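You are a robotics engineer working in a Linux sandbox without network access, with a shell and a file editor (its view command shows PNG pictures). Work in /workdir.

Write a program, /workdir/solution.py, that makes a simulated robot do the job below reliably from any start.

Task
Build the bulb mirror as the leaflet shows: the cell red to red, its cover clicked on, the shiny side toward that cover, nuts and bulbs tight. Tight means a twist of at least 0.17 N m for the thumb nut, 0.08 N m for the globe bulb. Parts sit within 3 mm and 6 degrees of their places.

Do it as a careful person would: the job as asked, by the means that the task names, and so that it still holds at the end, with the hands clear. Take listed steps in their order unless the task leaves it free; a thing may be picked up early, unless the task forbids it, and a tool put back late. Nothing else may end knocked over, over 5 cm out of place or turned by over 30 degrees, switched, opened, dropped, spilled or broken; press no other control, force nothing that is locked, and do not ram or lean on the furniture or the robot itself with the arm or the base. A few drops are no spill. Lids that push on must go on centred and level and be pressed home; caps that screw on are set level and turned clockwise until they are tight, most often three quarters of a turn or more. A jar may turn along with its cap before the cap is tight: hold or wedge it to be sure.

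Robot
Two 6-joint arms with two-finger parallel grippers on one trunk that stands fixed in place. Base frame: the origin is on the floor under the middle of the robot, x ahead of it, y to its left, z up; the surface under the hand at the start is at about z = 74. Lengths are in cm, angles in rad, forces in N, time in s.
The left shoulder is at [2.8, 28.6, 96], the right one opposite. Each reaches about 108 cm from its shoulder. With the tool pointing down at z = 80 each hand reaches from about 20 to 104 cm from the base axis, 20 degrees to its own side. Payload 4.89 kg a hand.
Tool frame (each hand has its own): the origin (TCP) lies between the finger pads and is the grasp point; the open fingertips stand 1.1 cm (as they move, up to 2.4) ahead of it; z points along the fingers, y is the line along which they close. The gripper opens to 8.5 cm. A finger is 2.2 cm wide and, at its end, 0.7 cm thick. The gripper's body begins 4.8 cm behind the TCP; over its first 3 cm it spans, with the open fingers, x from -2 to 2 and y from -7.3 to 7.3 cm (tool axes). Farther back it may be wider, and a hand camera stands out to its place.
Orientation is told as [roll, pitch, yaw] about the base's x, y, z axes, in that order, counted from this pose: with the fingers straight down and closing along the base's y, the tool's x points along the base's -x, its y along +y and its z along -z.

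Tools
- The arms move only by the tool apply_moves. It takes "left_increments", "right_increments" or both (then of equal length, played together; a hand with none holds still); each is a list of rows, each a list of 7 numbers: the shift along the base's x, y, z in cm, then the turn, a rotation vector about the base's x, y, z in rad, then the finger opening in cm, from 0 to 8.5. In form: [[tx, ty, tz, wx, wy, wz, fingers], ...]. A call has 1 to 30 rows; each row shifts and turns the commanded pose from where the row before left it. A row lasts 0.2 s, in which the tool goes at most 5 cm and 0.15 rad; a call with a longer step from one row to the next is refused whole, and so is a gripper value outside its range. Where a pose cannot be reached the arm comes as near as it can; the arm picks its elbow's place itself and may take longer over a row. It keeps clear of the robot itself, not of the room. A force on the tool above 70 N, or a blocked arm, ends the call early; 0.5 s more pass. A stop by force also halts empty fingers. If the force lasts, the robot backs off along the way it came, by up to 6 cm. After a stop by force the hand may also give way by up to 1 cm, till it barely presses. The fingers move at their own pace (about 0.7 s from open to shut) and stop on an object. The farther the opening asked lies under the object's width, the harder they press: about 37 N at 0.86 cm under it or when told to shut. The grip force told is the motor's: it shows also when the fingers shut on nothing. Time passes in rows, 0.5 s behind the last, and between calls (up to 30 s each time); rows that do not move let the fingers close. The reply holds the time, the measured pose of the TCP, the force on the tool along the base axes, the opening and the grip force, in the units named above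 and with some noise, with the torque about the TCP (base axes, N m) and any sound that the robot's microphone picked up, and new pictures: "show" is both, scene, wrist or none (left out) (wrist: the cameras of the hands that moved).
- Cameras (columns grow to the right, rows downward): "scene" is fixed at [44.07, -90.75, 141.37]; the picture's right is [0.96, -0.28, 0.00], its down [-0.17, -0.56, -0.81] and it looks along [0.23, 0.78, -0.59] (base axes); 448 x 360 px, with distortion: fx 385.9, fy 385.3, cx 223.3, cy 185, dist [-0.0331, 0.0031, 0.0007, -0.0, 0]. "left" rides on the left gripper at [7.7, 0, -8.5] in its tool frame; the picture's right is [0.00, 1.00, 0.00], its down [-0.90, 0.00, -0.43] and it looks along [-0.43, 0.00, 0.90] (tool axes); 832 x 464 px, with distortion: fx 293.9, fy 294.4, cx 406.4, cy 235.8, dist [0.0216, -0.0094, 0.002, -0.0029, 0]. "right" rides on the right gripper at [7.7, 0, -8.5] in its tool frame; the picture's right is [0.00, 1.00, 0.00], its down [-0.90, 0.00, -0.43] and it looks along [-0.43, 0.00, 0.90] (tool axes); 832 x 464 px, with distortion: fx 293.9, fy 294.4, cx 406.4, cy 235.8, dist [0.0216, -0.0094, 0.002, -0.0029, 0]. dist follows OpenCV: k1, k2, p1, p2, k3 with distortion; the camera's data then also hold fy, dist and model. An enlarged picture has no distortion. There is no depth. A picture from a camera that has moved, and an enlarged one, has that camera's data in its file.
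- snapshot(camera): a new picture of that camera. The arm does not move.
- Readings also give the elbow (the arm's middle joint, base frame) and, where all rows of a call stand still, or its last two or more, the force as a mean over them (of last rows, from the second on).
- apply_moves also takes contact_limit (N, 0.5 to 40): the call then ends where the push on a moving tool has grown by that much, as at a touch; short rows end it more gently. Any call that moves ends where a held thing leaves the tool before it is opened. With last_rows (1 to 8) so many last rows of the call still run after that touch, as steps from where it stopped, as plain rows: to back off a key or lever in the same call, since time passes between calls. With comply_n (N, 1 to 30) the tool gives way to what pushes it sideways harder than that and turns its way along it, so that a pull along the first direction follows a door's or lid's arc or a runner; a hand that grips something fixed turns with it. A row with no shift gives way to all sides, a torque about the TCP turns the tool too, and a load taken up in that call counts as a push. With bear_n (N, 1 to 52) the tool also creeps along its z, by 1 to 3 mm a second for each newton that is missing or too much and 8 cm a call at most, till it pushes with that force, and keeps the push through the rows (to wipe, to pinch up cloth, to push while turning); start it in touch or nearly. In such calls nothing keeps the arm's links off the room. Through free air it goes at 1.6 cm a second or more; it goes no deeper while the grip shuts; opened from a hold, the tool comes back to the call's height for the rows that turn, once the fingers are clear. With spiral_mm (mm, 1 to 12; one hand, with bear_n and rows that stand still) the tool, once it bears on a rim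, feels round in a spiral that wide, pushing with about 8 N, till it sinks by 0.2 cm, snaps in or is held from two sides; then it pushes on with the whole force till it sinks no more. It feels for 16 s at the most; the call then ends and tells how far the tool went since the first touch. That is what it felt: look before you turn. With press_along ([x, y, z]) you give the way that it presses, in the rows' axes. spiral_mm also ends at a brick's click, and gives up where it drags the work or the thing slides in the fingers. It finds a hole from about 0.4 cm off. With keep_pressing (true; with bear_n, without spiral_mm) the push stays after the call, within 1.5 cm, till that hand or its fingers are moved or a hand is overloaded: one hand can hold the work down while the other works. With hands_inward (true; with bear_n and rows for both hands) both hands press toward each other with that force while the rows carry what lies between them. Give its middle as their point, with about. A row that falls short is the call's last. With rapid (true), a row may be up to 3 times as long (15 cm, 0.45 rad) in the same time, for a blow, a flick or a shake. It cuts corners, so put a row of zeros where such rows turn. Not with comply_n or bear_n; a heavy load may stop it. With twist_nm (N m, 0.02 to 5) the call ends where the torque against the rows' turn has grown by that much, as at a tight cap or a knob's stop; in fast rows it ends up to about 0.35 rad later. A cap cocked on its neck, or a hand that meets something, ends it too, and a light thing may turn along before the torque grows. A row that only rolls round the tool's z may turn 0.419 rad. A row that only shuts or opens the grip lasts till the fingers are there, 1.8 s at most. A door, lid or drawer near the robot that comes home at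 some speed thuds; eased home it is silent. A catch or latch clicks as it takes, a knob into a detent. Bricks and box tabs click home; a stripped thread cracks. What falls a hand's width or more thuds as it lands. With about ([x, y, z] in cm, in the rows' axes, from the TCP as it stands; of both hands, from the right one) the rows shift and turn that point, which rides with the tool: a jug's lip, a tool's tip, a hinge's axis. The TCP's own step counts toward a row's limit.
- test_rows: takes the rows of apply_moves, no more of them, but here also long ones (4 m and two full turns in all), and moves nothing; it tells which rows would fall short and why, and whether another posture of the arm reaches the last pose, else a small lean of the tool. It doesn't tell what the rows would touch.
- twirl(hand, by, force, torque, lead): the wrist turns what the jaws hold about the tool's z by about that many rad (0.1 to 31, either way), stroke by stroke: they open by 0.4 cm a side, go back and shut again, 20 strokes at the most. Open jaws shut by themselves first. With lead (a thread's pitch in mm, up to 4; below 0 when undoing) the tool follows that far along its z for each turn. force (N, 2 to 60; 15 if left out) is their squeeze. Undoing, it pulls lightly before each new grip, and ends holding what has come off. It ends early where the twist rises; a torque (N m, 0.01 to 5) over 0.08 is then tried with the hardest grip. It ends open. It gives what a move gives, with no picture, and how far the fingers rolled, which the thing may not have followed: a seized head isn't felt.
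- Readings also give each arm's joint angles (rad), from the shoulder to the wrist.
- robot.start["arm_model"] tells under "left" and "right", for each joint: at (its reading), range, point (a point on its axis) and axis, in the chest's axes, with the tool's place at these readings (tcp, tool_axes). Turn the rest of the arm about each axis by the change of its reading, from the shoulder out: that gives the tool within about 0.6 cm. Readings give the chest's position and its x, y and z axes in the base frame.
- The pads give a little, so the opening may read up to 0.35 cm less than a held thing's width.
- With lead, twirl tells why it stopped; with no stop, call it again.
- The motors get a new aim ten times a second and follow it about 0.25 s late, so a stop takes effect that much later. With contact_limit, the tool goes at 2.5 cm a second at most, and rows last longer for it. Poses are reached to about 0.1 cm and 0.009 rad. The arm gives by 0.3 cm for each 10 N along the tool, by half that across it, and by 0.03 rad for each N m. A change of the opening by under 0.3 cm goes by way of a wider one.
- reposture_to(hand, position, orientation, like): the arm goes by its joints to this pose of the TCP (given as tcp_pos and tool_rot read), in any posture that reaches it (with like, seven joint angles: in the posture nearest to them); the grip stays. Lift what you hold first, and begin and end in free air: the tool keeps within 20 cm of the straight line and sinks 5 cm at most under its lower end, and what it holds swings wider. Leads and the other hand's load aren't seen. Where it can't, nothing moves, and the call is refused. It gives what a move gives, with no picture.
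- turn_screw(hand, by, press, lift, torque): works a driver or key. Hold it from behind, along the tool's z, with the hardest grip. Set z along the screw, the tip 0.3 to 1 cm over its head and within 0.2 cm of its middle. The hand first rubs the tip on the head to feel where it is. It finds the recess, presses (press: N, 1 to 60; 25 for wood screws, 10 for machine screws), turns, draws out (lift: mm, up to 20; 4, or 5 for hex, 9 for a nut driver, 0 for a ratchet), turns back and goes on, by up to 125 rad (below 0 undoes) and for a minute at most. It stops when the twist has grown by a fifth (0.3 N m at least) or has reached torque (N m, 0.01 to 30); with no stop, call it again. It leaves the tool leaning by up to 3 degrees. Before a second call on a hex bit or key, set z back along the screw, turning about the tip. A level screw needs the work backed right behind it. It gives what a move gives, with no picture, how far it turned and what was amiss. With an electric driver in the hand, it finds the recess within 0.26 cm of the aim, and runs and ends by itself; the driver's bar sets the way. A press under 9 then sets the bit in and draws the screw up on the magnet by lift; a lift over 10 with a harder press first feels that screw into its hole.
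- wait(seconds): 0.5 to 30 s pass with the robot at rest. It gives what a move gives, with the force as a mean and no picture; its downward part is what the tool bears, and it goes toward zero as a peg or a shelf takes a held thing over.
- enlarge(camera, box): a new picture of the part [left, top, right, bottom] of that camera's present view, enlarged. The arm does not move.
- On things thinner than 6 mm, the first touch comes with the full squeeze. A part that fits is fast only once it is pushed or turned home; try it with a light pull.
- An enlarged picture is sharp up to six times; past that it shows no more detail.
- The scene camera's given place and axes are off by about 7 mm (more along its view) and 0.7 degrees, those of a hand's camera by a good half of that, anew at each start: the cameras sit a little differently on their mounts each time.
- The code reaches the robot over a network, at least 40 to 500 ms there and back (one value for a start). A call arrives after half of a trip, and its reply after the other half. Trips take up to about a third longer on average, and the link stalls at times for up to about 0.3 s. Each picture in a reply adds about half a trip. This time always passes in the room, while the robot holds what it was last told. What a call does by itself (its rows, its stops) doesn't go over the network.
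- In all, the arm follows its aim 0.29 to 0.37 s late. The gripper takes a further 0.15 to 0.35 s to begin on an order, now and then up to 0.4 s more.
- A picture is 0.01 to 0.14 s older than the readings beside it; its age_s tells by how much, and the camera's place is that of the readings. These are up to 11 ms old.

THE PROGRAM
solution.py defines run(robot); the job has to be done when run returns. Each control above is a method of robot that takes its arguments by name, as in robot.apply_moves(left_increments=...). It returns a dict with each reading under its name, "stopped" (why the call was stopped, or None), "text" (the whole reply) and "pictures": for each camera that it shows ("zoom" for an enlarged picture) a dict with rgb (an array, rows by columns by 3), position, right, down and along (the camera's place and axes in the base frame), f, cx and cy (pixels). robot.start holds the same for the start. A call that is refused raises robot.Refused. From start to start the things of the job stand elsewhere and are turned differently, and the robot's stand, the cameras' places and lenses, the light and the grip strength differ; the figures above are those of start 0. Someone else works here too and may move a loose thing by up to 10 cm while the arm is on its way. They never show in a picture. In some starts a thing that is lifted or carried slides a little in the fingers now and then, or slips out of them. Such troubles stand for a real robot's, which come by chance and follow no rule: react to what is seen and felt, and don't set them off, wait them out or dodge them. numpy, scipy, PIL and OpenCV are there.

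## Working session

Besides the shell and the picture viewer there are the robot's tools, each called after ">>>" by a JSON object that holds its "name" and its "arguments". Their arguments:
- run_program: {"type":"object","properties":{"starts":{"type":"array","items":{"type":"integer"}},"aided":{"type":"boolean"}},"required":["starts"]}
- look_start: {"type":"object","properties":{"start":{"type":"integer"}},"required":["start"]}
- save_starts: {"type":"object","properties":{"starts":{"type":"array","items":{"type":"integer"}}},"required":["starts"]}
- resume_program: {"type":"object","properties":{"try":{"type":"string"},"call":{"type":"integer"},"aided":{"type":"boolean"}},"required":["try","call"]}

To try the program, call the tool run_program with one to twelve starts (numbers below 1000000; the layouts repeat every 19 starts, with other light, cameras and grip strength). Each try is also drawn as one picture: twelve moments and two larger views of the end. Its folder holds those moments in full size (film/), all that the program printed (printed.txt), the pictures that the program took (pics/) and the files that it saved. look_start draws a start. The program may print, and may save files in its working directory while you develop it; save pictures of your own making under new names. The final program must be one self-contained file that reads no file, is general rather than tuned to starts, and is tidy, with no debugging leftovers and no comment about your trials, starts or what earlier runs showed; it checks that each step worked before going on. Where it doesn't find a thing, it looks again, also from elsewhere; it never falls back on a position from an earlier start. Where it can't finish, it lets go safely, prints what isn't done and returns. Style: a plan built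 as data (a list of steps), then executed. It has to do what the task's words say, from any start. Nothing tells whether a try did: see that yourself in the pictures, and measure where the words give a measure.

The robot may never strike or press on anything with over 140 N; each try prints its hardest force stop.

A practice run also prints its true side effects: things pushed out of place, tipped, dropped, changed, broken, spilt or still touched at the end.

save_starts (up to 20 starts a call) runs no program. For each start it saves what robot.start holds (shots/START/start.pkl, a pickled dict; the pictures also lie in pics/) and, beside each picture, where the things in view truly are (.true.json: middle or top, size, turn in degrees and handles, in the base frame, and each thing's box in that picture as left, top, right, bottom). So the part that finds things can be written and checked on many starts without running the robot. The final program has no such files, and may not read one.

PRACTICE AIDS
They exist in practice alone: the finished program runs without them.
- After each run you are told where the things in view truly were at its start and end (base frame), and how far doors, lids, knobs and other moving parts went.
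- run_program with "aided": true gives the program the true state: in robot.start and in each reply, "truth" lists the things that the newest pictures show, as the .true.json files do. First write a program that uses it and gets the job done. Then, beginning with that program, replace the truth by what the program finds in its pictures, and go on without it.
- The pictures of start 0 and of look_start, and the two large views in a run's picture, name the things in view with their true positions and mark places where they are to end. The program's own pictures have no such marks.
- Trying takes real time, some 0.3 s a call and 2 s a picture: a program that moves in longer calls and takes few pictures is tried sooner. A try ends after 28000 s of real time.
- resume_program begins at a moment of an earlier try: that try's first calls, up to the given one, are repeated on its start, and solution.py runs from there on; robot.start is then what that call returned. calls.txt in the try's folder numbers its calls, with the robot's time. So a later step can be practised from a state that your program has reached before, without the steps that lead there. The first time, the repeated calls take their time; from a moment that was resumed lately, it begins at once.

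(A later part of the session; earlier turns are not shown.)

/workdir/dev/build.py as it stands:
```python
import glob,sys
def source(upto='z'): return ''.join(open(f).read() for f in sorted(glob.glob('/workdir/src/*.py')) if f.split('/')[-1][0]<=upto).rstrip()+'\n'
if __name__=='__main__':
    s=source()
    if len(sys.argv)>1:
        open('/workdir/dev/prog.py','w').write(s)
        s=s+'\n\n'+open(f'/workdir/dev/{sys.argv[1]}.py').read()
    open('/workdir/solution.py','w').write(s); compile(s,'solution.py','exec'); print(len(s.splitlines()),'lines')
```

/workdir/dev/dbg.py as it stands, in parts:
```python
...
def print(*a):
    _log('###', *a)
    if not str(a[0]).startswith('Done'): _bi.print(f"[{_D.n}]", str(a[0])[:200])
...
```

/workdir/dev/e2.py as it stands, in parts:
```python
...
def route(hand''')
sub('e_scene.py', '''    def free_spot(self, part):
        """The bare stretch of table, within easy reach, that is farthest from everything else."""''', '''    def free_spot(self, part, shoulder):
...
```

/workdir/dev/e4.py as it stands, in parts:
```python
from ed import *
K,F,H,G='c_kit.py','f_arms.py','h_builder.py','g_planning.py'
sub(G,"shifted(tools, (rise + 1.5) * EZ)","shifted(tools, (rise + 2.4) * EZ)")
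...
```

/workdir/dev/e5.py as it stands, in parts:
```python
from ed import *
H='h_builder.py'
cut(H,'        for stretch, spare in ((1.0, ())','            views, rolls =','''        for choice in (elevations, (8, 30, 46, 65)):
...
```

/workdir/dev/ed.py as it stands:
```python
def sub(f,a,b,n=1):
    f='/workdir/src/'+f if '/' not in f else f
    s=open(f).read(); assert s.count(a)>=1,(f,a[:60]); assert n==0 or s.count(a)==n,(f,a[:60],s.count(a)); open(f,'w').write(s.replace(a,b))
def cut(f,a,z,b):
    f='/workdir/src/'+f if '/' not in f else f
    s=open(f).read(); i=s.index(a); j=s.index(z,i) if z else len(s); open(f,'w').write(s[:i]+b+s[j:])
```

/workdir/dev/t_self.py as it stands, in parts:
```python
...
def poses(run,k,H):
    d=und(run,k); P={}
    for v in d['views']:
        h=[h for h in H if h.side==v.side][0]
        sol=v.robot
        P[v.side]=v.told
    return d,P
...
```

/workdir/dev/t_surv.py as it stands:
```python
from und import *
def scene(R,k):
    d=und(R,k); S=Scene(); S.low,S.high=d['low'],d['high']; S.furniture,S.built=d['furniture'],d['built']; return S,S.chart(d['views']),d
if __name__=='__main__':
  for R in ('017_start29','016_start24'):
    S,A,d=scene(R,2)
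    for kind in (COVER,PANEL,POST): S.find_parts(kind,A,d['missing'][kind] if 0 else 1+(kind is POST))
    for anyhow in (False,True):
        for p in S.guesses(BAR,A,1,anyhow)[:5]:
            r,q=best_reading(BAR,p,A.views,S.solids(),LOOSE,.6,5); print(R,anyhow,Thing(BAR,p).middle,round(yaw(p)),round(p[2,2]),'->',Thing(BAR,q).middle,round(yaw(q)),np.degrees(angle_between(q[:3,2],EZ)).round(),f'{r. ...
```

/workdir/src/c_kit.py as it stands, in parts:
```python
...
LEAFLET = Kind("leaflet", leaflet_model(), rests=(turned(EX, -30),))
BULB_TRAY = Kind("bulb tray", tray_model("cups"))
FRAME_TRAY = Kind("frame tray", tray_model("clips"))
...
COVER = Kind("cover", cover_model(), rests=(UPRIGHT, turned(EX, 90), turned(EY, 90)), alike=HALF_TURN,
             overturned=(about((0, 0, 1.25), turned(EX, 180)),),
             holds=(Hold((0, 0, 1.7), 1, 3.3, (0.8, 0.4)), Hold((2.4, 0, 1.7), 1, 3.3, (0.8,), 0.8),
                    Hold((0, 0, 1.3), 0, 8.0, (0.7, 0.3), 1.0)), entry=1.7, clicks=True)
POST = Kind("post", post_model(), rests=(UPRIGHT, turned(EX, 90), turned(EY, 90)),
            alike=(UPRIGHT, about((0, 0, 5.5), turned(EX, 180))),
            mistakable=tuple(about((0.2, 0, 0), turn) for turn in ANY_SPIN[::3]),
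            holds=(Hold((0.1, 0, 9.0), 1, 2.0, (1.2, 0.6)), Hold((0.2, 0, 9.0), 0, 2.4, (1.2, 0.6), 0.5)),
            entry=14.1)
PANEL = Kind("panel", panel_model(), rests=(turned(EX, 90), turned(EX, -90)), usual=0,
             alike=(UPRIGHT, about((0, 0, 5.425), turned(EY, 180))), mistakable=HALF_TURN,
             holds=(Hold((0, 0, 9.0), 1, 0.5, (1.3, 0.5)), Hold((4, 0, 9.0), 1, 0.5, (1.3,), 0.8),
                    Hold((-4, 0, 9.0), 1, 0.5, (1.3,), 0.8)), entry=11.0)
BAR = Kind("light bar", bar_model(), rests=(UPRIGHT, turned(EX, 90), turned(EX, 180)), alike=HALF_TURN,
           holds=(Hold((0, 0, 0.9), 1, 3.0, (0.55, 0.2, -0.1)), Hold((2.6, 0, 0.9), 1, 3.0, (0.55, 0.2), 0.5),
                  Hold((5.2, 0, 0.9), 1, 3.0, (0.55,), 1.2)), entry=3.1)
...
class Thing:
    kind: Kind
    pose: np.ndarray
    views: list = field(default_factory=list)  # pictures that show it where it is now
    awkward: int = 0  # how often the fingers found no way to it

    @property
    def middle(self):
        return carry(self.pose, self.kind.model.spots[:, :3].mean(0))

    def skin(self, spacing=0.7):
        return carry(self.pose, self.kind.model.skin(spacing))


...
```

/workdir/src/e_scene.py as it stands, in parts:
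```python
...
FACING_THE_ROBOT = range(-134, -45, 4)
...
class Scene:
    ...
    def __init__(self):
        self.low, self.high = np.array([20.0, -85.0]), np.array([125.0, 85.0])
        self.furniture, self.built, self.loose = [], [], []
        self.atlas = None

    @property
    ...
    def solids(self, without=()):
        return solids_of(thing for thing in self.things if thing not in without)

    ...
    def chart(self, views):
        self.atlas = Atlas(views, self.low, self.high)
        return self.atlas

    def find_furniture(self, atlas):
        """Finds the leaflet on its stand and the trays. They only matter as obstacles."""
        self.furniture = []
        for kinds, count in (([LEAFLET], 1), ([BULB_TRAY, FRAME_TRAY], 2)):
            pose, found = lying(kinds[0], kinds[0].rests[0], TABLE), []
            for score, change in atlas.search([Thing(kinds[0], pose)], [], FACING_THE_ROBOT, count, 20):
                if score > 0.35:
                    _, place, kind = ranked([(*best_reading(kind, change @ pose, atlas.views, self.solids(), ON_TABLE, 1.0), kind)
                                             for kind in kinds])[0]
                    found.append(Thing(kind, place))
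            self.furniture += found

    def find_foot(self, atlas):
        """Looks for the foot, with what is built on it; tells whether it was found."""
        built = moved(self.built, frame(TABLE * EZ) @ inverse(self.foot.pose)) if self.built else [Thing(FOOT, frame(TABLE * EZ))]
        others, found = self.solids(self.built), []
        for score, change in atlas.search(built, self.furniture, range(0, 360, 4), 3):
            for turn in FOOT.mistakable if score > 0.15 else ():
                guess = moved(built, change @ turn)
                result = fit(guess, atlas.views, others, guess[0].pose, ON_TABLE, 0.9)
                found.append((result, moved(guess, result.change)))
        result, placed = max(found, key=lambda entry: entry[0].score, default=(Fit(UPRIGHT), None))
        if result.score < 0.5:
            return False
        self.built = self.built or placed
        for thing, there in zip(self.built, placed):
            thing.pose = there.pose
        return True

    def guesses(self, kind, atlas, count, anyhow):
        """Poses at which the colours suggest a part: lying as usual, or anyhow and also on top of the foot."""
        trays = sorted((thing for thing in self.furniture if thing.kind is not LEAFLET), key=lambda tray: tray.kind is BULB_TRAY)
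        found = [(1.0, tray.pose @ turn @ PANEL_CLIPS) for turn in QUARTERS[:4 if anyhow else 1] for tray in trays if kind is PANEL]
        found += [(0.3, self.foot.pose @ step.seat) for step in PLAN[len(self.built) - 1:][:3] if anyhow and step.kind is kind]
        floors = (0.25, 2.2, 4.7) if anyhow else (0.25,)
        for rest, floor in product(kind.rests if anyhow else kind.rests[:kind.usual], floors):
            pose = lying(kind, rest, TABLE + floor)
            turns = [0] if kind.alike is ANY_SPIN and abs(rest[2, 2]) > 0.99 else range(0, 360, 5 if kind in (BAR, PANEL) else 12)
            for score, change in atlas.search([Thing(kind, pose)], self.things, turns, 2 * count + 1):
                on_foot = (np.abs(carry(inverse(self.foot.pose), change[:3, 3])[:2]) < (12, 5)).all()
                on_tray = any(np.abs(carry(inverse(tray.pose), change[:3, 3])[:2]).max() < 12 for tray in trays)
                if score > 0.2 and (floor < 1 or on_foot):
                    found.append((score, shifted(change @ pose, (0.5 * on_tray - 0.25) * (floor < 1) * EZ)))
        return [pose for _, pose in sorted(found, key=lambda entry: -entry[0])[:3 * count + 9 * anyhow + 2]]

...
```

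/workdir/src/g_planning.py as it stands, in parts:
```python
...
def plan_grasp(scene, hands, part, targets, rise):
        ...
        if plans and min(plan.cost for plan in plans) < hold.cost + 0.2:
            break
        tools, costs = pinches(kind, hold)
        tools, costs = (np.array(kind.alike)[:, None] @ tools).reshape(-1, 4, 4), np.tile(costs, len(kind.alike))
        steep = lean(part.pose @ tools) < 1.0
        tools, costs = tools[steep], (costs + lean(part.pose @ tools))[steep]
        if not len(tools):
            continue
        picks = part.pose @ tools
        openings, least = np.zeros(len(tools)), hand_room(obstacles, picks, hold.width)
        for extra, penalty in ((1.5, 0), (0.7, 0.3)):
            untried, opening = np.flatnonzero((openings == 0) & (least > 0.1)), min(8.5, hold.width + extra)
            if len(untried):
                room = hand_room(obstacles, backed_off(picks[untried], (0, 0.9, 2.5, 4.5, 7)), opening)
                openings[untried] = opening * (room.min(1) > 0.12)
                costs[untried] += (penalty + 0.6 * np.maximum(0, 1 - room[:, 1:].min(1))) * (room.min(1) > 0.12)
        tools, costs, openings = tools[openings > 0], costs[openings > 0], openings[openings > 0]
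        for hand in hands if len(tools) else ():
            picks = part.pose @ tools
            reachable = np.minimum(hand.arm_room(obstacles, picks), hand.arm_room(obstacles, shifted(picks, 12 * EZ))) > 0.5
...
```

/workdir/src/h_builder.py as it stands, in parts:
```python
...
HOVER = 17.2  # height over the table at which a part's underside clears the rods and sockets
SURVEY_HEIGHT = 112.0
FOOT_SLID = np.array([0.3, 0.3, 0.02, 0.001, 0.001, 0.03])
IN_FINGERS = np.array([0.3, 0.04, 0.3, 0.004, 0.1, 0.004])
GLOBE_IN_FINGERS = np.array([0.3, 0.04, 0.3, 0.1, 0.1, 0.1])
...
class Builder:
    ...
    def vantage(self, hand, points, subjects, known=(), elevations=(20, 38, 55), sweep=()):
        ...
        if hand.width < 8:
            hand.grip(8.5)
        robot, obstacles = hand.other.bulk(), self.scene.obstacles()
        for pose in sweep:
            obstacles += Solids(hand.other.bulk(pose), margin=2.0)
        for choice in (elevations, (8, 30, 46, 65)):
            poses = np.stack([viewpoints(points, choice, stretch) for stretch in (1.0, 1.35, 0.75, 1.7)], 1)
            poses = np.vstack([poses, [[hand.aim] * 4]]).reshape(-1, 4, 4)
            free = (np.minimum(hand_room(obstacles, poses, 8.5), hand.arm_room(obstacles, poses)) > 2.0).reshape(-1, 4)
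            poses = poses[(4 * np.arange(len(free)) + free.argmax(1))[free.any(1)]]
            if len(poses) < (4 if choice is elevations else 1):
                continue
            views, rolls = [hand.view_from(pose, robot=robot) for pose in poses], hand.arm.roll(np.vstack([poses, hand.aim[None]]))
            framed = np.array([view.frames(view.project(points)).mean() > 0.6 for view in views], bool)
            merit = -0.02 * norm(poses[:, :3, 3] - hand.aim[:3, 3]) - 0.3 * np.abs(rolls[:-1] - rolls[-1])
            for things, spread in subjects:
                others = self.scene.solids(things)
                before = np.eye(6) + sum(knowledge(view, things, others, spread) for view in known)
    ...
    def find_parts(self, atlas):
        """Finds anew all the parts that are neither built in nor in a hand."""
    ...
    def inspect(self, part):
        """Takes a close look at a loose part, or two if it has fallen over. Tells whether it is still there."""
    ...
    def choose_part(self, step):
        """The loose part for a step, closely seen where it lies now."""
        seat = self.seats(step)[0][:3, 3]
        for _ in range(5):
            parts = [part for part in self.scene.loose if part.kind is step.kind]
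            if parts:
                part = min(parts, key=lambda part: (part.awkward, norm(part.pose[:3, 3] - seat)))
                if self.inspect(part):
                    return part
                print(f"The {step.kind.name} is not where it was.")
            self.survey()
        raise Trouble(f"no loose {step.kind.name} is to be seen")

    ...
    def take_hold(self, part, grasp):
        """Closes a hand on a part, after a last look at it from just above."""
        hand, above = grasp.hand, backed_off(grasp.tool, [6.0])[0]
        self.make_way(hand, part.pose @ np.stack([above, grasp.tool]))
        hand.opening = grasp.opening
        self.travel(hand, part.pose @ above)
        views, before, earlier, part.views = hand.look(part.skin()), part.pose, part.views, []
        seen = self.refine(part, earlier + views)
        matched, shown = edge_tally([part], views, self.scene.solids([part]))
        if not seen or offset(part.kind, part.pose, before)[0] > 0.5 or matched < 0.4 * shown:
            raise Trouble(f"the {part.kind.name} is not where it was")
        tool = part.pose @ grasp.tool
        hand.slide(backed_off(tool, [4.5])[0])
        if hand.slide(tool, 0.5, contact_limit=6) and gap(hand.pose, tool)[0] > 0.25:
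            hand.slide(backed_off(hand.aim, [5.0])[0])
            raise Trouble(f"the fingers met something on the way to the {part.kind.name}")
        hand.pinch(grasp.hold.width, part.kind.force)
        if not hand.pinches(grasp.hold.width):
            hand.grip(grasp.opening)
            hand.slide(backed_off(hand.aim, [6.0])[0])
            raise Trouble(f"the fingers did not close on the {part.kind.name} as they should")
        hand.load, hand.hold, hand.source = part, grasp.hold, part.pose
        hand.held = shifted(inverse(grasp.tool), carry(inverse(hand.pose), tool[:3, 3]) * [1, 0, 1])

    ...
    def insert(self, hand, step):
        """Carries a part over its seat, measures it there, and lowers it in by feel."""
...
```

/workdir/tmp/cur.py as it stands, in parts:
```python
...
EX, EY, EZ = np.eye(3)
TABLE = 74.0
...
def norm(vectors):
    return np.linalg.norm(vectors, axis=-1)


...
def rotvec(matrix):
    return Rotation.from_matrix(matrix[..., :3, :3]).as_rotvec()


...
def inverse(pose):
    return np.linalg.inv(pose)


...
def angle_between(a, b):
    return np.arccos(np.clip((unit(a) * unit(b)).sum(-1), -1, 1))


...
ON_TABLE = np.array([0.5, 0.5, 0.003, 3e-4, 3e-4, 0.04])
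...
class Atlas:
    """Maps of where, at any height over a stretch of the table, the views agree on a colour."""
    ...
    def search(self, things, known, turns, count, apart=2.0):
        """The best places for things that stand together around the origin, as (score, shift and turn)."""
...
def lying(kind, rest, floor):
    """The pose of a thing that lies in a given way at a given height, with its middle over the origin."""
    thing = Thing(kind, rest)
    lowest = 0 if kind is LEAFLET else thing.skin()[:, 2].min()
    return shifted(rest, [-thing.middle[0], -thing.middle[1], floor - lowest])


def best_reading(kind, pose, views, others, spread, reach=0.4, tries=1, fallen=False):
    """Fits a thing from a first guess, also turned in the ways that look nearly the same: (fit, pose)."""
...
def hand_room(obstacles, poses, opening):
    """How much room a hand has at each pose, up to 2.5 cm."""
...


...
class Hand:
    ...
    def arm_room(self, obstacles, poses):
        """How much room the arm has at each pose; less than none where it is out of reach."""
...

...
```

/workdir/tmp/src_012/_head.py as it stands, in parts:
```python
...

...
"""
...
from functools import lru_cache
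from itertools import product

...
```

```bash
cd /workdir/dev; export OMP_NUM_THREADS=1 OPENBLAS_NUM_THREADS=1; cat > e6.py <<'E'
from ed import *
H='h_builder.py'; S='e_scene.py'
sub('_head.py','from itertools import product','from itertools import permutations, product')
cut(S,'        for kinds, count in (([LEAFLET], 1)','    def find_foot','''        for kinds in ([LEAFLET], [BULB_TRAY, FRAME_TRAY]):
            pose, others = lying(kinds[0], kinds[0].rests[0], TABLE), self.solids()
            found = atlas.search([Thing(kinds[0], pose)], [], FACING_THE_ROBOT, len(kinds), 20)
            places = [change @ pose for score, change in found if score > 0.35]
            readings = [[(kind, *best_reading(kind, place, atlas.views, others, ON_TABLE, 1.0, 4))
                         for kind, place in zip(order, places)] for order in permutations(kinds)]
            best = max(readings, key=lambda reading: sum(result.edges for _, result, _ in reading))
            self.furniture += [Thing(kind, place) for kind, _, place in best]

''')
sub(S,'''        self.atlas = None
''','''        self.tried = []  # the tool's poses at which the fingers have been closed on loose parts
''')
sub(S,'''        self.atlas = Atlas(views, self.low, self.high)
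        return self.atlas
''','''        return Atlas(views, self.low, self.high)
''')
sub(S,"floors = (0.25, 2.2, 4.7) if anyhow else (0.25,)","floors = (0.25, 2.2, 4.7) if anyhow else (0.25, 0.95) if kind is BAR else (0.25,)")
sub(H,"> 2.0).reshape(-1, 4)\n","> 2.0) & (poses[:, 0, 3] > 23)\n            free = free.reshape(-1, 4)\n")
sub(H,"free = (np.minimum(hand_room(obstacles, poses, 8.5), hand.arm_room(obstacles, poses)) > 2.0) & (poses[:, 0, 3] > 23)\n            free = free.reshape(-1, 4)\n",
 "room = np.minimum(hand_room(obstacles, poses, 8.5), hand.arm_room(obstacles, poses))\n            free = ((room > 2.0) & (poses[:, 0, 3] > CLEAR_OF_TRUNK)).reshape(-1, 4)\n")
sub(H,"SURVEY_HEIGHT = 112.0\n","SURVEY_HEIGHT = 112.0\nCLEAR_OF_TRUNK = 23.0\n")
sub(H,'''                if self.inspect(part):
                    return part
                print(f"The {step.kind.name} is not where it was.")
''','''                if part.awkward < 2 and self.inspect(part):
                    return part
                print(f"The {step.kind.name} is looked for anew.")
''')
sub(H,'''        tool = part.pose @ grasp.tool
''','''        tool = part.pose @ grasp.tool
        self.scene.tried.append(tool)
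        part.awkward += 1
''')
sub('c_kit.py',"awkward: int = 0  # how often the fingers found no way to it","awkward: int = 0  # how often the fingers have tried to get at it")
sub('g_planning.py','''        picks = part.pose @ tools
        openings,''','''        picks = part.pose @ tools
        for pose in scene.tried:
            costs += 0.4 * ((norm(picks[:, :3, 3] - pose[:3, 3]) < 0.6) & (norm(rotvec(picks @ inverse(pose))) < 0.3))
        openings,''')
E
python e6.py; grep -n "atlas" ../src/e_scene.py | grep "self.atlas"; grep -n "scene.atlas" ../src/*.py; cat > /tmp/x.py <<'E'
import sys; sys.path.insert(0,'/workdir/dev')
from t_surv import *
for R in sys.argv[1:]:
    S,A,d=scene(R,2); t0=time.time(); S.find_furniture(A); o=[(t.kind.name,t.pose[:2,3]) for t in S.furniture]; t1=time.time()-t0
    for kind in (COVER,PANEL,POST): S.find_parts(kind,A,1+(kind is POST))
    b=S.find_parts(BAR,A,1); print(R,o,round(t1),[(t.middle,np.degrees(angle_between(t.pose[:3,2],EZ)).round()) for t in b])
E
(python /tmp/x.py 017_start25 017_start29 015_start21 & python /tmp/x.py 016_start24 016_start20 016_start22; wait)
```

```text
016_start24 [('leaflet', array([71.68,  7.66])), ('bulb tray', array([ 53.12, -21.03])), ('frame tray', array([54.58, 34.93]))] 11 [(array([41.58, 28.64, 76.81]), np.float64(6.0))]
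016_start20 [('leaflet', array([85.64, -2.95])), ('bulb tray', array([ 69.68, -23.55])), ('frame tray', array([70.03, 27.06]))] 11 [(array([59.57, 26.93, 76.98]), np.float64(7.0))]
016_start22 [('leaflet', array([65.27, -4.81])), ('bulb tray', array([ 48.14, -35.8 ])), ('frame tray', array([49.12, 21.96]))] 11 [(array([37.97, 13.27, 77.02]), np.float64(6.0))]
017_start25 [('leaflet', array([65.24, -5.81])), ('bulb tray', array([ 48.47, -25.76])), ('frame tray', array([47.61, 32.62]))] 10 [(array([41.36, 47.37, 75.98]), np.float64(2.0))]
017_start29 [('leaflet', array([75.22,  5.9 ])), ('bulb tray', array([ 58.38, -25.99])), ('frame tray', array([59.39, 28.52]))] 11 [(array([48.5, 28.8, 76.9]), np.float64(4.0))]
015_start21 [('leaflet', array([74.76,  5.16])), ('bulb tray', array([ 58.88, -24.07])), ('frame tray', array([60.38, 38.26]))] 12 [(array([50.7 , 35.87, 77.18]), np.float64(9.0))]
```

```bash
cd /workdir/dev; export OMP_NUM_THREADS=1 OPENBLAS_NUM_THREADS=1; (python fake.py 6 > /tmp/f1.txt 2>&1 &  python fake.py 11 > /tmp/f2.txt 2>&1; wait); grep -v -E "  grasp|regrip" /tmp/f1.txt /tmp/f2.txt | cut -c1-200; cd ..; python dev/build.py dbg
```

```text
/tmp/f1.txt:===== 6 15
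/tmp/f1.txt:end t=1146 calls 597 pics 176 cpu 176
/tmp/f2.txt:===== 11 15
/tmp/f2.txt:end t=1159 calls 607 pics 178 cpu 168
2224 lines
```

>>> {"name": "run_program", "arguments": {"starts": [30,31,33,34,35,36,37,44], "aided": true}}

```text
start 30: the program ran to its end; ended at 1606 s after 733 calls; force stops 0; side effects: none; picture: runs/018_start30/film.png
truly, at the start (base frame, cm): mirror foot middle [56.2, 1.2, 82.2], turned -92.0 degrees; grooved post middle [52.6, 38.9, 80.0], turned -166.0 degrees; grooved post middle [56.1, 25.3, 80.0], turned -166.0 degrees; mirror panel middle [61.5, 33.9, 79.9], turned -76.0 degrees; light bar middle [43.5, 24.7, 76.7], turned -36.0 degrees; battery cell middle [47.0, -19.0, 75.4], turned -90.0 degrees; battery cover middle [53.5, -32.1, 75.7], turned 5.0 degrees; thumb nut middle [37.6, -13.6, 74.6], turned 153.0 degrees; thumb nut middle [42.9, -22.8, 75.2], turned -179.0 degrees; globe bulb middle [40.4, -7.1, 76.2], turned 134.0 degrees; globe bulb middle [66.1, 7.4, 76.2], turned 92.0 degrees; globe bulb middle [56.1, -26.9, 76.7], turned 156.0 degrees; bulb tray middle [53.7, -25.0, 75.0], turned -90.0 degrees; frame tray middle [52.6, 31.6, 75.7], turned -76.0 degrees; mirror leaflet middle [79.9, -6.4, 87.3], turned -89.0 degrees
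truly, at the end (base frame, cm): mirror foot middle [56.5, 0.4, 82.2], turned -93.0 degrees; grooved post middle [59.0, 10.1, 81.7], turned -94.0 degrees; grooved post middle [58.0, -9.5, 81.7], turned 87.0 degrees; mirror panel middle [58.4, 0.3, 81.6], turned -93.0 degrees; light bar middle [58.6, 0.2, 88.8], turned -93.0 degrees; battery cover middle [54.1, 0.6, 77.5], turned 87.0 degrees; thumb nut middle [59.1, 10.3, 89.6], turned 139.0 degrees; thumb nut middle [57.9, -9.7, 89.6], turned -163.0 degrees; globe bulb middle [58.9, 5.4, 91.3], turned -27.0 degrees; globe bulb middle [58.6, 0.2, 91.3], turned 95.0 degrees; globe bulb middle [58.3, -5.0, 91.3], turned -140.0 degrees; frame tray middle [52.6, 31.6, 75.7], turned -76.0 degrees; bulb tray middle [53.7, -25.0, 75.0], turned -90.0 degrees
[211] The panel is 0.51 cm and 1 degrees off its seat.
[230] The panel is 0.48 cm and 0 degrees off its seat.
[230] The panel is looked for anew.
[569] At the second bulb: the fingers met something on the way to the bulb.
[642] The bulb is looked for anew.
calls 733 robot 1606s real 2367s cpu 356s built 12

start 31: the program ran to its end; ended at 1504 s after 673 calls; force stops 0; side effects: none; picture: runs/018_start31/film.png
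truly, at the start (base frame, cm): mirror foot middle [51.1, -1.9, 82.2], turned 32.0 degrees; grooved post middle [57.0, 32.5, 80.0], turned 178.0 degrees; grooved post middle [56.5, 18.5, 80.0], turned 178.0 degrees; mirror panel middle [64.1, 25.2, 79.9], turned -92.0 degrees; light bar middle [48.5, 25.8, 76.9], turned -92.0 degrees; battery cell middle [46.9, -25.0, 75.4], turned -90.0 degrees; battery cover middle [42.0, -47.8, 75.2], turned -173.0 degrees; thumb nut middle [55.8, -47.4, 74.6], turned -88.0 degrees; thumb nut middle [38.2, -32.7, 74.6], turned 34.0 degrees; globe bulb middle [38.1, -25.1, 76.2], turned 77.0 degrees; globe bulb middle [63.9, -33.2, 76.7], turned 144.0 degrees; globe bulb middle [54.1, -29.8, 76.7], turned 146.0 degrees; bulb tray middle [53.5, -31.0, 75.0], turned -90.0 degrees; frame tray middle [54.9, 25.5, 75.7], turned -92.0 degrees
truly, at the end (base frame, cm): mirror foot middle [50.9, -1.6, 82.2], turned 32.0 degrees; grooved post middle [41.4, -5.1, 81.7], turned 32.0 degrees; grooved post middle [58.2, 5.2, 81.7], turned -148.0 degrees; mirror panel middle [49.7, 0.0, 81.6], turned 32.0 degrees; light bar middle [49.8, 0.1, 88.8], turned -148.0 degrees; battery cell middle [52.2, -3.7, 77.3], turned 31.0 degrees; battery cover middle [52.2, -3.7, 77.5], turned -149.0 degrees; thumb nut middle [41.3, -5.2, 89.6], turned -68.0 degrees; thumb nut middle [58.4, 5.3, 89.6], turned 42.0 degrees; globe bulb middle [49.8, 0.1, 91.3], turned 112.0 degrees; globe bulb middle [45.4, -2.7, 91.3], turned 179.0 degrees; globe bulb middle [54.2, 2.8, 91.3], turned -179.0 degrees; bulb tray middle [53.5, -31.0, 75.0], turned -90.0 degrees; frame tray middle [54.9, 25.5, 75.7], turned -92.0 degrees
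[212] The panel is 0.29 cm and 1 degrees off its seat.
calls 673 robot 1504s real 2110s cpu 263s built 12

start 33: the program ran to its end; ended at 1432 s after 657 calls; force stops 0; side effects: none; picture: runs/018_start33/film.png
truly, at the start (base frame, cm): mirror foot middle [55.5, -8.0, 82.2], turned -90.0 degrees; grooved post middle [57.7, 29.3, 80.0], turned 178.0 degrees; grooved post middle [57.1, 15.3, 80.0], turned 178.0 degrees; mirror panel middle [64.8, 22.0, 79.9], turned -92.0 degrees; light bar middle [42.6, 6.5, 76.0], turned -72.0 degrees; battery cell middle [46.9, -30.0, 75.4], turned -90.0 degrees; battery cover middle [52.8, -41.6, 75.7], turned 116.0 degrees; thumb nut middle [65.9, -49.0, 74.9], turned 151.0 degrees; thumb nut middle [46.4, -15.9, 74.6], turned -43.0 degrees; globe bulb middle [65.9, -5.4, 76.2], turned 116.0 degrees; globe bulb middle [51.5, -50.7, 76.2], turned 20.0 degrees; globe bulb middle [68.7, -37.1, 76.2], turned 98.0 degrees; frame tray middle [55.6, 22.4, 75.7], turned -92.0 degrees; mirror leaflet middle [80.7, -3.6, 87.3], turned -89.0 degrees; bulb tray middle [53.5, -36.0, 75.0], turned -90.0 degrees
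truly, at the end (base frame, cm): mirror foot middle [55.5, -7.8, 82.2], turned -90.0 degrees; grooved post middle [57.5, 2.0, 81.7], turned -90.0 degrees; grooved post middle [57.5, -17.6, 81.7], turned 90.0 degrees; mirror panel middle [57.6, -7.8, 81.6], turned -90.0 degrees; light bar middle [57.6, -7.9, 88.8], turned -90.0 degrees; battery cell middle [53.1, -7.8, 77.3], turned -90.0 degrees; battery cover middle [53.1, -7.8, 77.5], turned 90.0 degrees; thumb nut middle [57.5, 2.2, 89.6], turned 154.0 degrees; thumb nut middle [57.6, -17.8, 89.6], turned -36.0 degrees; globe bulb middle [57.6, -7.9, 91.3], turned 120.0 degrees; globe bulb middle [57.5, -2.7, 91.3], turned 115.0 degrees; globe bulb middle [57.6, -13.1, 91.3], turned 176.0 degrees; bulb tray middle [53.6, -36.0, 75.0], turned -90.0 degrees; frame tray middle [55.6, 22.4, 75.7], turned -92.0 degrees
[351] At the second nut: the nut is not where it was.
calls 657 robot 1432s real 2098s cpu 263s built 12

start 34: the program ran to its end; ended at 1448 s after 642 calls; force stops 0; side effects: none; picture: runs/018_start34/film.png
truly, at the start (base frame, cm): mirror foot middle [49.5, -6.2, 82.2], turned -174.0 degrees; grooved post middle [49.0, 27.6, 80.0], turned -163.0 degrees; grooved post middle [53.1, 14.2, 80.0], turned -163.0 degrees; mirror panel middle [58.1, 23.1, 79.9], turned -73.0 degrees; light bar middle [40.8, 12.8, 76.4], turned -83.0 degrees; battery cell middle [41.9, -30.0, 75.4], turned -90.0 degrees; battery cover middle [56.0, -43.6, 75.7], turned -87.0 degrees; thumb nut middle [36.9, -19.3, 74.6], turned 127.0 degrees; thumb nut middle [64.2, -52.0, 74.6], turned 120.0 degrees; globe bulb middle [47.7, -18.0, 76.2], turned -133.0 degrees; globe bulb middle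 [65.4, -38.2, 76.2], turned 91.0 degrees; globe bulb middle [34.4, -30.4, 76.2], turned -58.0 degrees; frame tray middle [49.3, 20.4, 75.7], turned -73.0 degrees; bulb tray middle [48.5, -36.0, 75.0], turned -90.0 degrees; mirror leaflet middle [76.0, -8.0, 87.3], turned -90.0 degrees
truly, at the end (base frame, cm): mirror foot middle [49.4, -6.2, 82.2], turned -174.0 degrees; grooved post middle [59.4, -7.2, 81.7], turned -174.0 degrees; grooved post middle [39.9, -9.2, 81.7], turned 6.0 degrees; mirror panel middle [49.6, -8.2, 81.6], turned -174.0 degrees; light bar middle [49.6, -8.2, 88.8], turned -174.0 degrees; battery cell middle [49.2, -3.8, 77.3], turned -174.0 degrees; battery cover middle [49.2, -3.8, 77.5], turned 6.0 degrees; thumb nut middle [39.7, -9.2, 89.6], turned 109.0 degrees; thumb nut middle [59.6, -7.2, 89.6], turned 147.0 degrees; globe bulb middle [49.6, -8.2, 91.3], turned -122.0 degrees; globe bulb middle [54.8, -7.6, 91.3], turned 133.0 degrees; globe bulb middle [44.5, -8.8, 91.3], turned -18.0 degrees; bulb tray middle [48.6, -36.0, 75.0], turned -90.0 degrees; frame tray middle [49.3, 20.4, 75.7], turned -73.0 degrees
calls 642 robot 1448s real 2070s cpu 257s built 12

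start 35: the program ran to its end; ended at 1418 s after 650 calls; force stops 0; side effects: none; picture: runs/018_start35/film.png
truly, at the start (base frame, cm): mirror foot middle [59.1, 9.1, 82.2], turned 55.0 degrees; grooved post middle [55.9, 44.1, 80.0], turned 172.0 degrees; grooved post middle [54.1, 30.2, 80.0], turned 172.0 degrees; mirror panel middle [62.3, 36.2, 79.9], turned -98.0 degrees; light bar middle [38.7, 41.2, 75.6], turned -103.0 degrees; battery cell middle [47.4, -13.6, 75.4], turned -88.0 degrees; battery cover middle [47.6, -25.1, 75.7], turned -88.0 degrees; thumb nut middle [50.4, -34.0, 74.6], turned 118.0 degrees; thumb nut middle [64.8, -10.5, 75.2], turned -25.0 degrees; globe bulb middle [37.6, -6.5, 76.2], turned -114.0 degrees; globe bulb middle [42.3, 11.1, 76.2], turned 31.0 degrees; globe bulb middle [73.7, -19.7, 76.2], turned -10.0 degrees; frame tray middle [53.2, 37.4, 75.7], turned -98.0 degrees; bulb tray middle [54.3, -19.4, 75.0], turned -88.0 degrees; mirror leaflet middle [81.0, 7.0, 87.3], turned -90.0 degrees
truly, at the end (base frame, cm): mirror foot middle [58.8, 9.2, 82.2], turned 55.0 degrees; grooved post middle [51.6, 2.3, 81.7], turned 55.0 degrees; grooved post middle [62.8, 18.4, 81.7], turned -125.0 degrees; mirror panel middle [57.2, 10.3, 81.6], turned 55.0 degrees; light bar middle [57.2, 10.3, 88.8], turned -125.0 degrees; battery cell middle [60.8, 7.8, 77.3], turned 55.0 degrees; battery cover middle [60.8, 7.8, 77.5], turned -125.0 degrees; thumb nut middle [51.5, 2.1, 89.6], turned 105.0 degrees; thumb nut middle [62.9, 18.5, 89.6], turned -21.0 degrees; globe bulb middle [60.2, 14.6, 91.3], turned -98.0 degrees; globe bulb middle [57.2, 10.3, 91.3], turned 46.0 degrees; globe bulb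 middle [54.3, 6.0, 91.3], turned 21.0 degrees; frame tray middle [53.2, 37.4, 75.7], turned -98.0 degrees; bulb tray middle [54.3, -19.4, 75.0], turned -88.0 degrees
calls 650 robot 1418s real 2034s cpu 242s built 12

start 36: the program ran to its end; ended at 1373 s after 632 calls; force stops 0; side effects: none; picture: runs/018_start36/film.png
truly, at the start (base frame, cm): mirror foot middle [53.4, -15.9, 82.2], turned 177.0 degrees; grooved post middle [54.7, 28.7, 80.0], turned -179.0 degrees; grooved post middle [55.0, 14.7, 80.0], turned -179.0 degrees; mirror panel middle [62.3, 21.9, 79.9], turned -89.0 degrees; light bar middle [43.5, 18.5, 76.7], turned 67.0 degrees; battery cell middle [48.0, -30.6, 75.4], turned -91.0 degrees; battery cover middle [48.4, -40.1, 75.7], turned 39.0 degrees; thumb nut middle [65.2, -7.2, 74.6], turned -179.0 degrees; thumb nut middle [43.7, -31.7, 75.2], turned -172.0 degrees; globe bulb middle [38.0, -35.7, 76.2], turned -72.0 degrees; globe bulb middle [64.3, -43.3, 76.7], turned 66.0 degrees; globe bulb middle [66.9, -54.8, 76.2], turned 95.0 degrees; mirror leaflet middle [80.9, 1.3, 87.3], turned -88.0 degrees; frame tray middle [53.1, 21.7, 75.7], turned -89.0 degrees; bulb tray middle [54.5, -36.6, 75.0], turned -91.0 degrees
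truly, at the end (base frame, cm): mirror foot middle [53.4, -16.1, 82.2], turned 177.0 degrees; grooved post middle [63.1, -18.7, 81.7], turned 177.0 degrees; grooved post middle [43.5, -17.6, 81.7], turned -3.0 degrees; mirror panel middle [53.3, -18.1, 81.6], turned 177.0 degrees; light bar middle [53.2, -18.2, 88.8], turned -3.0 degrees; battery cell middle [53.5, -13.7, 77.3], turned 177.0 degrees; battery cover middle [53.5, -13.7, 77.5], turned -4.0 degrees; thumb nut middle [63.3, -18.7, 89.6], turned 152.0 degrees; thumb nut middle [43.3, -17.6, 89.6], turned -178.0 degrees; globe bulb middle [53.2, -18.2, 91.3], turned -39.0 degrees; globe bulb middle [48.1, -17.9, 91.3], turned 96.0 degrees; globe bulb middle [58.4, -18.4, 91.3], turned 138.0 degrees; bulb tray middle [54.5, -36.6, 75.0], turned -91.0 degrees; frame tray middle [53.1, 21.7, 75.7], turned -89.0 degrees
calls 632 robot 1373s real 1979s cpu 247s built 12

start 37: the program ran to its end; ended at 1311 s after 619 calls; force stops 0; side effects: none; picture: runs/018_start37/film.png
truly, at the start (base frame, cm): mirror foot middle [64.6, -7.3, 82.2], turned -82.0 degrees; grooved post middle [67.5, 29.9, 80.0], turned 178.0 degrees; grooved post middle [67.1, 15.9, 80.0], turned 178.0 degrees; mirror panel middle [74.7, 22.7, 79.9], turned -92.0 degrees; light bar middle [62.3, 26.9, 76.6], turned 92.0 degrees; battery cell middle [58.7, -28.7, 75.4], turned -95.0 degrees; battery cover middle [47.9, -33.6, 75.2], turned -98.0 degrees; thumb nut middle [54.3, -15.6, 74.6], turned 37.0 degrees; thumb nut middle [57.0, -47.8, 74.9], turned 167.0 degrees; globe bulb middle [53.7, -8.0, 76.2], turned 115.0 degrees; globe bulb middle [48.2, -7.4, 76.2], turned -85.0 degrees; globe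 bulb middle [75.4, -10.4, 76.2], turned 1.0 degrees; frame tray middle [65.5, 22.9, 75.7], turned -92.0 degrees; bulb tray middle [64.7, -35.3, 75.0], turned -95.0 degrees
truly, at the end (base frame, cm): mirror foot middle [64.9, -7.6, 82.2], turned -84.0 degrees; grooved post middle [66.0, 2.3, 81.7], turned -86.0 degrees; grooved post middle [67.9, -17.3, 81.7], turned 96.0 degrees; mirror panel middle [66.9, -7.5, 81.6], turned -84.0 degrees; light bar middle [67.0, -7.5, 88.8], turned 96.0 degrees; battery cell middle [62.6, -7.9, 77.3], turned -85.0 degrees; battery cover middle [62.6, -7.9, 77.5], turned -84.0 degrees; thumb nut middle [67.9, -17.4, 89.6], turned 46.0 degrees; thumb nut middle [65.9, 2.5, 89.6], turned 175.0 degrees; globe bulb middle [67.5, -12.6, 91.3], turned 173.0 degrees; globe bulb middle [66.5, -2.3, 91.3], turned -43.0 degrees; globe bulb middle [67.0, -7.5, 91.3], turned 10.0 degrees; bulb tray middle [64.8, -35.3, 75.0], turned -95.0 degrees; frame tray middle [65.5, 22.9, 75.7], turned -92.0 degrees
calls 619 robot 1310s real 1951s cpu 257s built 12

start 44: the program ran to its end; ended at 448 s after 177 calls; force stops 0; side effects: none; picture: runs/018_start44/film.png
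truly, at the start (base frame, cm): mirror foot middle [42.5, 5.7, 82.2], turned 174.0 degrees; grooved post middle [48.3, 39.6, 80.0], turned -171.0 degrees; grooved post middle [50.4, 25.8, 80.0], turned -171.0 degrees; mirror panel middle [56.7, 33.8, 79.9], turned -81.0 degrees; light bar middle [41.3, 47.2, 75.6], turned -160.0 degrees; battery cell middle [41.9, -20.0, 75.4], turned -90.0 degrees; battery cover middle [39.7, -30.6, 75.7], turned -89.0 degrees; thumb nut middle [57.9, -4.0, 74.6], turned 174.0 degrees; thumb nut middle [37.4, -5.4, 74.6], turned 174.0 degrees; globe bulb middle [53.1, -13.2, 76.2], turned 54.0 degrees; globe bulb middle [48.6, -27.3, 76.7], turned 64.0 degrees; globe bulb middle [66.5, -41.8, 76.2], turned -144.0 degrees; bulb tray middle [48.5, -26.0, 75.0], turned -90.0 degrees; mirror leaflet middle [75.0, -5.1, 87.3], turned -85.0 degrees; frame tray middle [47.6, 32.4, 75.7], turned -81.0 degrees
truly, at the end (base frame, cm): mirror foot middle [42.4, 5.7, 82.2], turned 174.0 degrees; grooved post middle [48.3, 39.6, 80.0], turned -171.0 degrees; grooved post middle [32.4, 4.6, 81.7], turned -6.0 degrees; mirror panel middle [56.7, 33.8, 79.9], turned -81.0 degrees; light bar middle [41.3, 47.2, 75.6], turned -160.0 degrees; battery cell middle [42.7, 8.1, 77.3], turned 174.0 degrees; battery cover middle [42.6, 8.1, 77.5], turned -6.0 degrees; thumb nut middle [57.9, -4.0, 74.6], turned 174.0 degrees; thumb nut middle [37.4, -5.4, 74.6], turned 174.0 degrees; globe bulb middle [53.1, -13.2, 76.2], turned 54.0 degrees; globe bulb middle [48.7, -27.3, 76.7], turned 64.0 degrees; globe bulb middle [66.5, -41.8, 76.2], turned -144.0 degrees; frame tray middle [47.6, 32.4, 75.7], turned -81.0 degrees; bulb tray middle [48.6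, -26.0, 75.0], turned -90.0 degrees
[147] At the second post, groove inward: the left arm was stopped on its way.
[151] At the second post, groove inward: the post is not where it was.
[157] At the second post, groove inward: the post is not where it was.
[165] At the second post, groove inward: the left arm did not reach its goal.
[170] At the second post, groove inward: the post is not where it was.
[175] At the second post, groove inward: the post is not where it was.
[175] Stopped: the second post, groove inward did not succeed. Not done: the second post, groove inward; the panel, shiny side to the cover; the light bar; the first nut; the second nut; the middle bulb; th
calls 177 robot 448s real 657s cpu 115s built 4
```

```bash
cd /workdir; n=$(grep -n "Done: the first post" runs/018_start44/log.txt | cut -d: -f1); sed -n "$((n-4)),$((n+62))p" runs/018_start44/log.txt | sed -e 's/, /,/g' -e 's/ M\[[^]]*\]//' | cut -c1-185
```

```text
142 l enlarge [285,158,450,314] measure_seated>look
143 r enlarge [343,58,482,196] measure_seated>look
  FIT65 foot 3v e0.88(421) c0.97 moved 0.03/0.1 at [42.39  5.78 82.17] yaw 174.5 tilt 0.1 TRUE d[ 0.01 -0.08  0.03] yaw 174.0 tilt 0 measure_seated>follow_foot>fit
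  FIT66 post 3v e0.98(249) c0.77 moved 0.06/0.4 at [32.4   4.7  81.72] yaw -5.8 tilt 0.2 TRUE d[ 0.   -0.1  -0.02] yaw -6.0 tilt 0 measure_seated>fit
### Done: the first post,groove inward.
144 t354 l 3r  [32.19,4.8,92.4] e0.03/0.000 F[-0.2,0.3,0.6] w8.54/0.0 j-2.581 inspect>vantage>grip  
145 t363 l 30r  [40.25,41.36,100.11] e0.29/0.008 F[0.9,-0.3,0.2] w8.54/0.1 j-1.255 vantage>travel>follow  
146 t365 l 9r  [40.48,42.85,92.18] e0.91/0.005 F[0.2,0.3,0.0] w8.54/0.0 j-1.206 vantage>travel>follow  
147 t367 r 0r {'seconds': 1} [27.44,-10.73,108.39] e0.01/0.008 F[-0.3,0.7,-0.5] w8.51/0.0 j-0.609 vantage>travel>follow  
### At the second post,groove inward: the left arm was stopped on its way.
148 l enlarge [328,116,467,281] choose_part>inspect>look
  FIT67 post 9v e0.61(235) c0.97 moved 0.09/0.7 at [48.6  39.74 79.66] yaw -32.4 tilt 3.0 TRUE d[-0.3  -0.14  0.34] yaw -171.0 tilt 0 inspect>refine>fit
  FIT68 post 9v e0.59(235) c0.97 moved 0.06/0.4 at [48.6  39.73 79.69] yaw -32.6 tilt 3.0 TRUE d[-0.3  -0.13  0.31] yaw -171.0 tilt 0 inspect>refine>fit
  GRASP69 post left cost 0.53 hold0 open 3.5 lean 0.05/0.00
149 t376 l 30r  [47.86,39.9,93.82] e0.20/0.003 F[-0.3,-0.4,0.6] w3.54/0.1 j1.805 take_hold>travel>follow  
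150 t379 l 9r  [49.06,39.53,90.37] e0.04/0.003 F[-1.0,-0.8,-0.2] w3.54/0.0 j2.339 take_hold>travel>follow  
151 l enlarge [328,163,466,294] fetch>take_hold>look
  FIT70 post 2v e0.44(265) c0.96 moved 0.28/2.6 at [48.85 39.63 79.59] yaw -32.2 tilt 0.4 TRUE d[-0.55 -0.03  0.41] yaw -171.0 tilt 0 take_hold>refine>fit
  FIT71 post 2v e0.43(267) c0.96 moved 0.26/2.0 at [48.84 39.64 79.66] yaw -32.4 tilt 1.0 TRUE d[-0.54 -0.04  0.34] yaw -171.0 tilt 0 take_hold>refine>fit
### At the second post,groove inward: the post is not where it was.
152 t382 l 3r  [49.06,39.53,90.39] e0.02/0.002 F[0.3,-0.2,0.4] w8.47/0.0 j2.339 inspect>vantage>grip  
153 t388 l 21r  [45.84,37.41,87.68] e0.10/0.003 F[-0.2,-0.5,0.0] w8.47/0.1 j0.607 vantage>travel>follow  
154 l enlarge [324,106,463,317] choose_part>inspect>look
  FIT72 post 1v e0.70(125) c0.92 moved 0.12/5.5 at [48.96 39.89 79.71] yaw 55.8 tilt 0.9 TRUE d[-0.66 -0.29  0.29] yaw -171.0 tilt 0 inspect>refine>fit
  FIT73 post 1v e0.70(125) c0.89 moved 0.12/0.9 at [48.96 40.03 79.69] yaw 50.3 tilt 0.8 TRUE d[-0.66 -0.43  0.31] yaw -171.0 tilt 0 inspect>refine>fit
  GRASP74 post left cost 0.50 hold0 open 3.5 lean 0.02/0.00
155 t397 l 30r  [48.97,39.98,90.68] e0.27/0.006 F[-0.9,-1.3,-0.3] w3.49/0.0 j-2.438 take_hold>travel>follow  
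156 t398 l 1r  [48.98,39.99,90.68] e0.27/0.007 F[0.0,0.0,-0.2] w3.49/0.1 j-2.436 take_hold>travel>follow  
157 l enlarge [329,163,468,292] fetch>take_hold>look
  FIT75 post 2v e0.44(270) c0.93 moved 0.03/1.0 at [48.98 39.91 79.69] yaw 55.6 tilt 0.1 TRUE d[-0.68 -0.31  0.31] yaw -171.0 tilt 0 take_hold>refine>fit
  FIT76 post 2v e0.43(270) c0.93 moved 0.03/1.0 at [48.98 39.91 79.69] yaw 55.6 tilt 0.1 TRUE d[-0.68 -0.31  0.31] yaw -171.0 tilt 0 take_hold>refine>fit
### At the second post,groove inward: the post is not where it was.
158 t401 l 3r  [48.98,39.99,90.68] e0.04/0.007 F[0.8,-0.1,-0.8] w8.52/0.0 j-2.436 inspect>vantage>grip  
159 t407 l 23r  [45.63,40.01,87.79] e0.25/0.094 F[0.0,-0.3,0.1] w8.52/0.1 j-0.482 vantage>travel>follow  
160 t408 l 3r  [45.62,40.02,87.78] e0.04/0.096 F[-1.2,0.0,0.5] w8.52/0.0 j-0.482 travel>follow>settle  
161 t409 l 2r  [45.62,40.02,87.78] e0.24/0.096 F[0.0,0.3,-0.3] w8.52/0.0 j-0.482 travel>follow>settle  
162 t411 l 3r  [45.62,40.02,87.78] e0.13/0.096 F[-0.2,0.6,0.5] w8.52/0.1 j-0.482 travel>follow>settle  
163 t412 l 2r  [45.62,40.02,87.78] e0.24/0.096 F[0.0,-0.3,0.0] w8.52/0.0 j-0.482 travel>follow>settle  
164 t413 l 3r  [45.62,40.02,87.78] e0.13/0.096 F[1.0,-0.2,-0.1] w8.52/0.0 j-0.482 travel>follow>settle  
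165 t414 l 2r  [45.62,40.02,87.78] e0.24/0.096 F[0.5,0.0,0.0] w8.52/0.1 j-0.482 travel>follow>settle  
### At the second post,groove inward: the left arm did not reach its goal.
166 l enlarge [329,107,468,318] choose_part>inspect>look
  FIT77 post 1v e0.69(95) c0.96 moved 0.11/0.8 at [49.22 39.56 79.84] yaw 94.2 tilt 4.9 TRUE d[-0.92  0.04  0.16] yaw -171.0 tilt 0 inspect>refine>fit
  FIT78 post 1v e0.67(86) c0.96 moved 0.04/0.4 at [49.15 39.57 79.86] yaw 93.5 tilt 4.8 TRUE d[-0.85  0.03  0.14] yaw -171.0 tilt 0 inspect>refine>fit
  GRASP79 post left cost 0.56 hold0 open 3.5 lean 0.09/0.00
167 t421 l 17r  [48.36,39.78,90.67] e0.21/0.093 F[0.0,-0.6,0.8] w3.58/0.0 j-1.857 take_hold>travel>follow  
168 t423 l 3r  [48.36,39.78,90.67] e0.05/0.093 F[-0.6,0.0,-0.9] w3.58/0.0 j-1.857 travel>follow>settle  
169 t424 l 2r  [48.36,39.56,90.44] e0.12/0.005 F[0.2,-0.1,-0.6] w3.58/0.1 j-1.784 travel>follow>settle  
170 l enlarge [327,162,466,293] fetch>take_hold>look
  FIT80 post 2v e0.30(224) c0.85 moved 0.10/1.4 at [49.14 39.56 79.89] yaw 92.9 tilt 5.4 TRUE d[-0.84  0.04  0.11] yaw -171.0 tilt 0 take_hold>refine>fit
  FIT81 post 2v e0.34(237) c0.83 moved 0.02/0.2 at [49.2  39.56 79.86] yaw 94.0 tilt 5.1 TRUE d[-0.9   0.04  0.14] yaw -171.0 tilt 0 take_hold>refine>fit
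### At the second post,groove inward: the post is not where it was.
171 t427 l 3r  [48.36,39.55,90.45] e0.06/0.006 F[0.7,-0.5,0.5] w8.52/0.1 j-1.784 inspect>vantage>grip  
172 t434 l 25r  [46.52,37.23,87.67] e0.16/0.002 F[-0.3,-0.4,0.1] w8.52/0.0 j0.614 vantage>travel>follow  
173 l enlarge [335,109,474,321] choose_part>inspect>look
  FIT82 post 1v e0.82(105) c0.87 moved 0.46/9.7 at [48.96 39.93 79.94] yaw -49.2 tilt 1.8 TRUE d[-0.66 -0.33  0.06] yaw -171.0 tilt 0 inspect>best_reading>fit
  FIT83 post 1v e0.82(105) c0.82 moved 0.02/0.1 at [48.98 39.94 79.93] yaw -49.3 tilt 1.8 TRUE d[-0.68 -0.34  0.07] yaw -171.0 tilt 0 inspect>refine>fit
  FIT84 post 1v e0.82(105) c0.82 moved 0.02/0.1 at [48.98 39.94 79.93] yaw -49.3 tilt 1.8 TRUE d[-0.68 -0.34  0.07] yaw -171.0 tilt 0 inspect>refine>fit
  GRASP85 post left cost 0.50 hold0 open 3.5 lean 0.03/0.00
174 t441 l 18r  [48.81,39.88,90.59] e0.18/0.005 F[-0.4,0.9,0.3] w3.49/0.1 j2.019 take_hold>travel>follow  
175 l enlarge [330,162,469,294] fetch>take_hold>look
  FIT86 post 2v e0.57(221) c0.74 moved 0.06/2.1 at [48.99 39.97 79.88] yaw -47.7 tilt 0.7 TRUE d[-0.69 -0.37  0.12] yaw -171.0 tilt 0 take_hold>refine>fit
  FIT87 post 2v e0.50(250) c0.79 moved 0.02/1.0 at [48.98 39.95 79.91] yaw -48.5 tilt 1.3 TRUE d[-0.68 -0.35  0.09] yaw -171.0 tilt 0 take_hold>refine>fit
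### At the second post,groove inward: the post is not where it was.
### Stopped: the second post,groove inward did not succeed. Not done: the second post,groove inward; the panel,shiny side to the cover; the light bar; the first nut; the second nut; the
176 t444 l 6r  [48.17,41.87,107.96] e0.22/0.004 F[0.0,0.4,0.8] w3.49/0.0 j2.026 park>leave>follow  
177 t448 r 15r  [47.96,-42.18,107.95] e0.19/0.010 F[0.0,0.6,0.3] w8.51/0.0 j-0.618 park>leave>follow  
```

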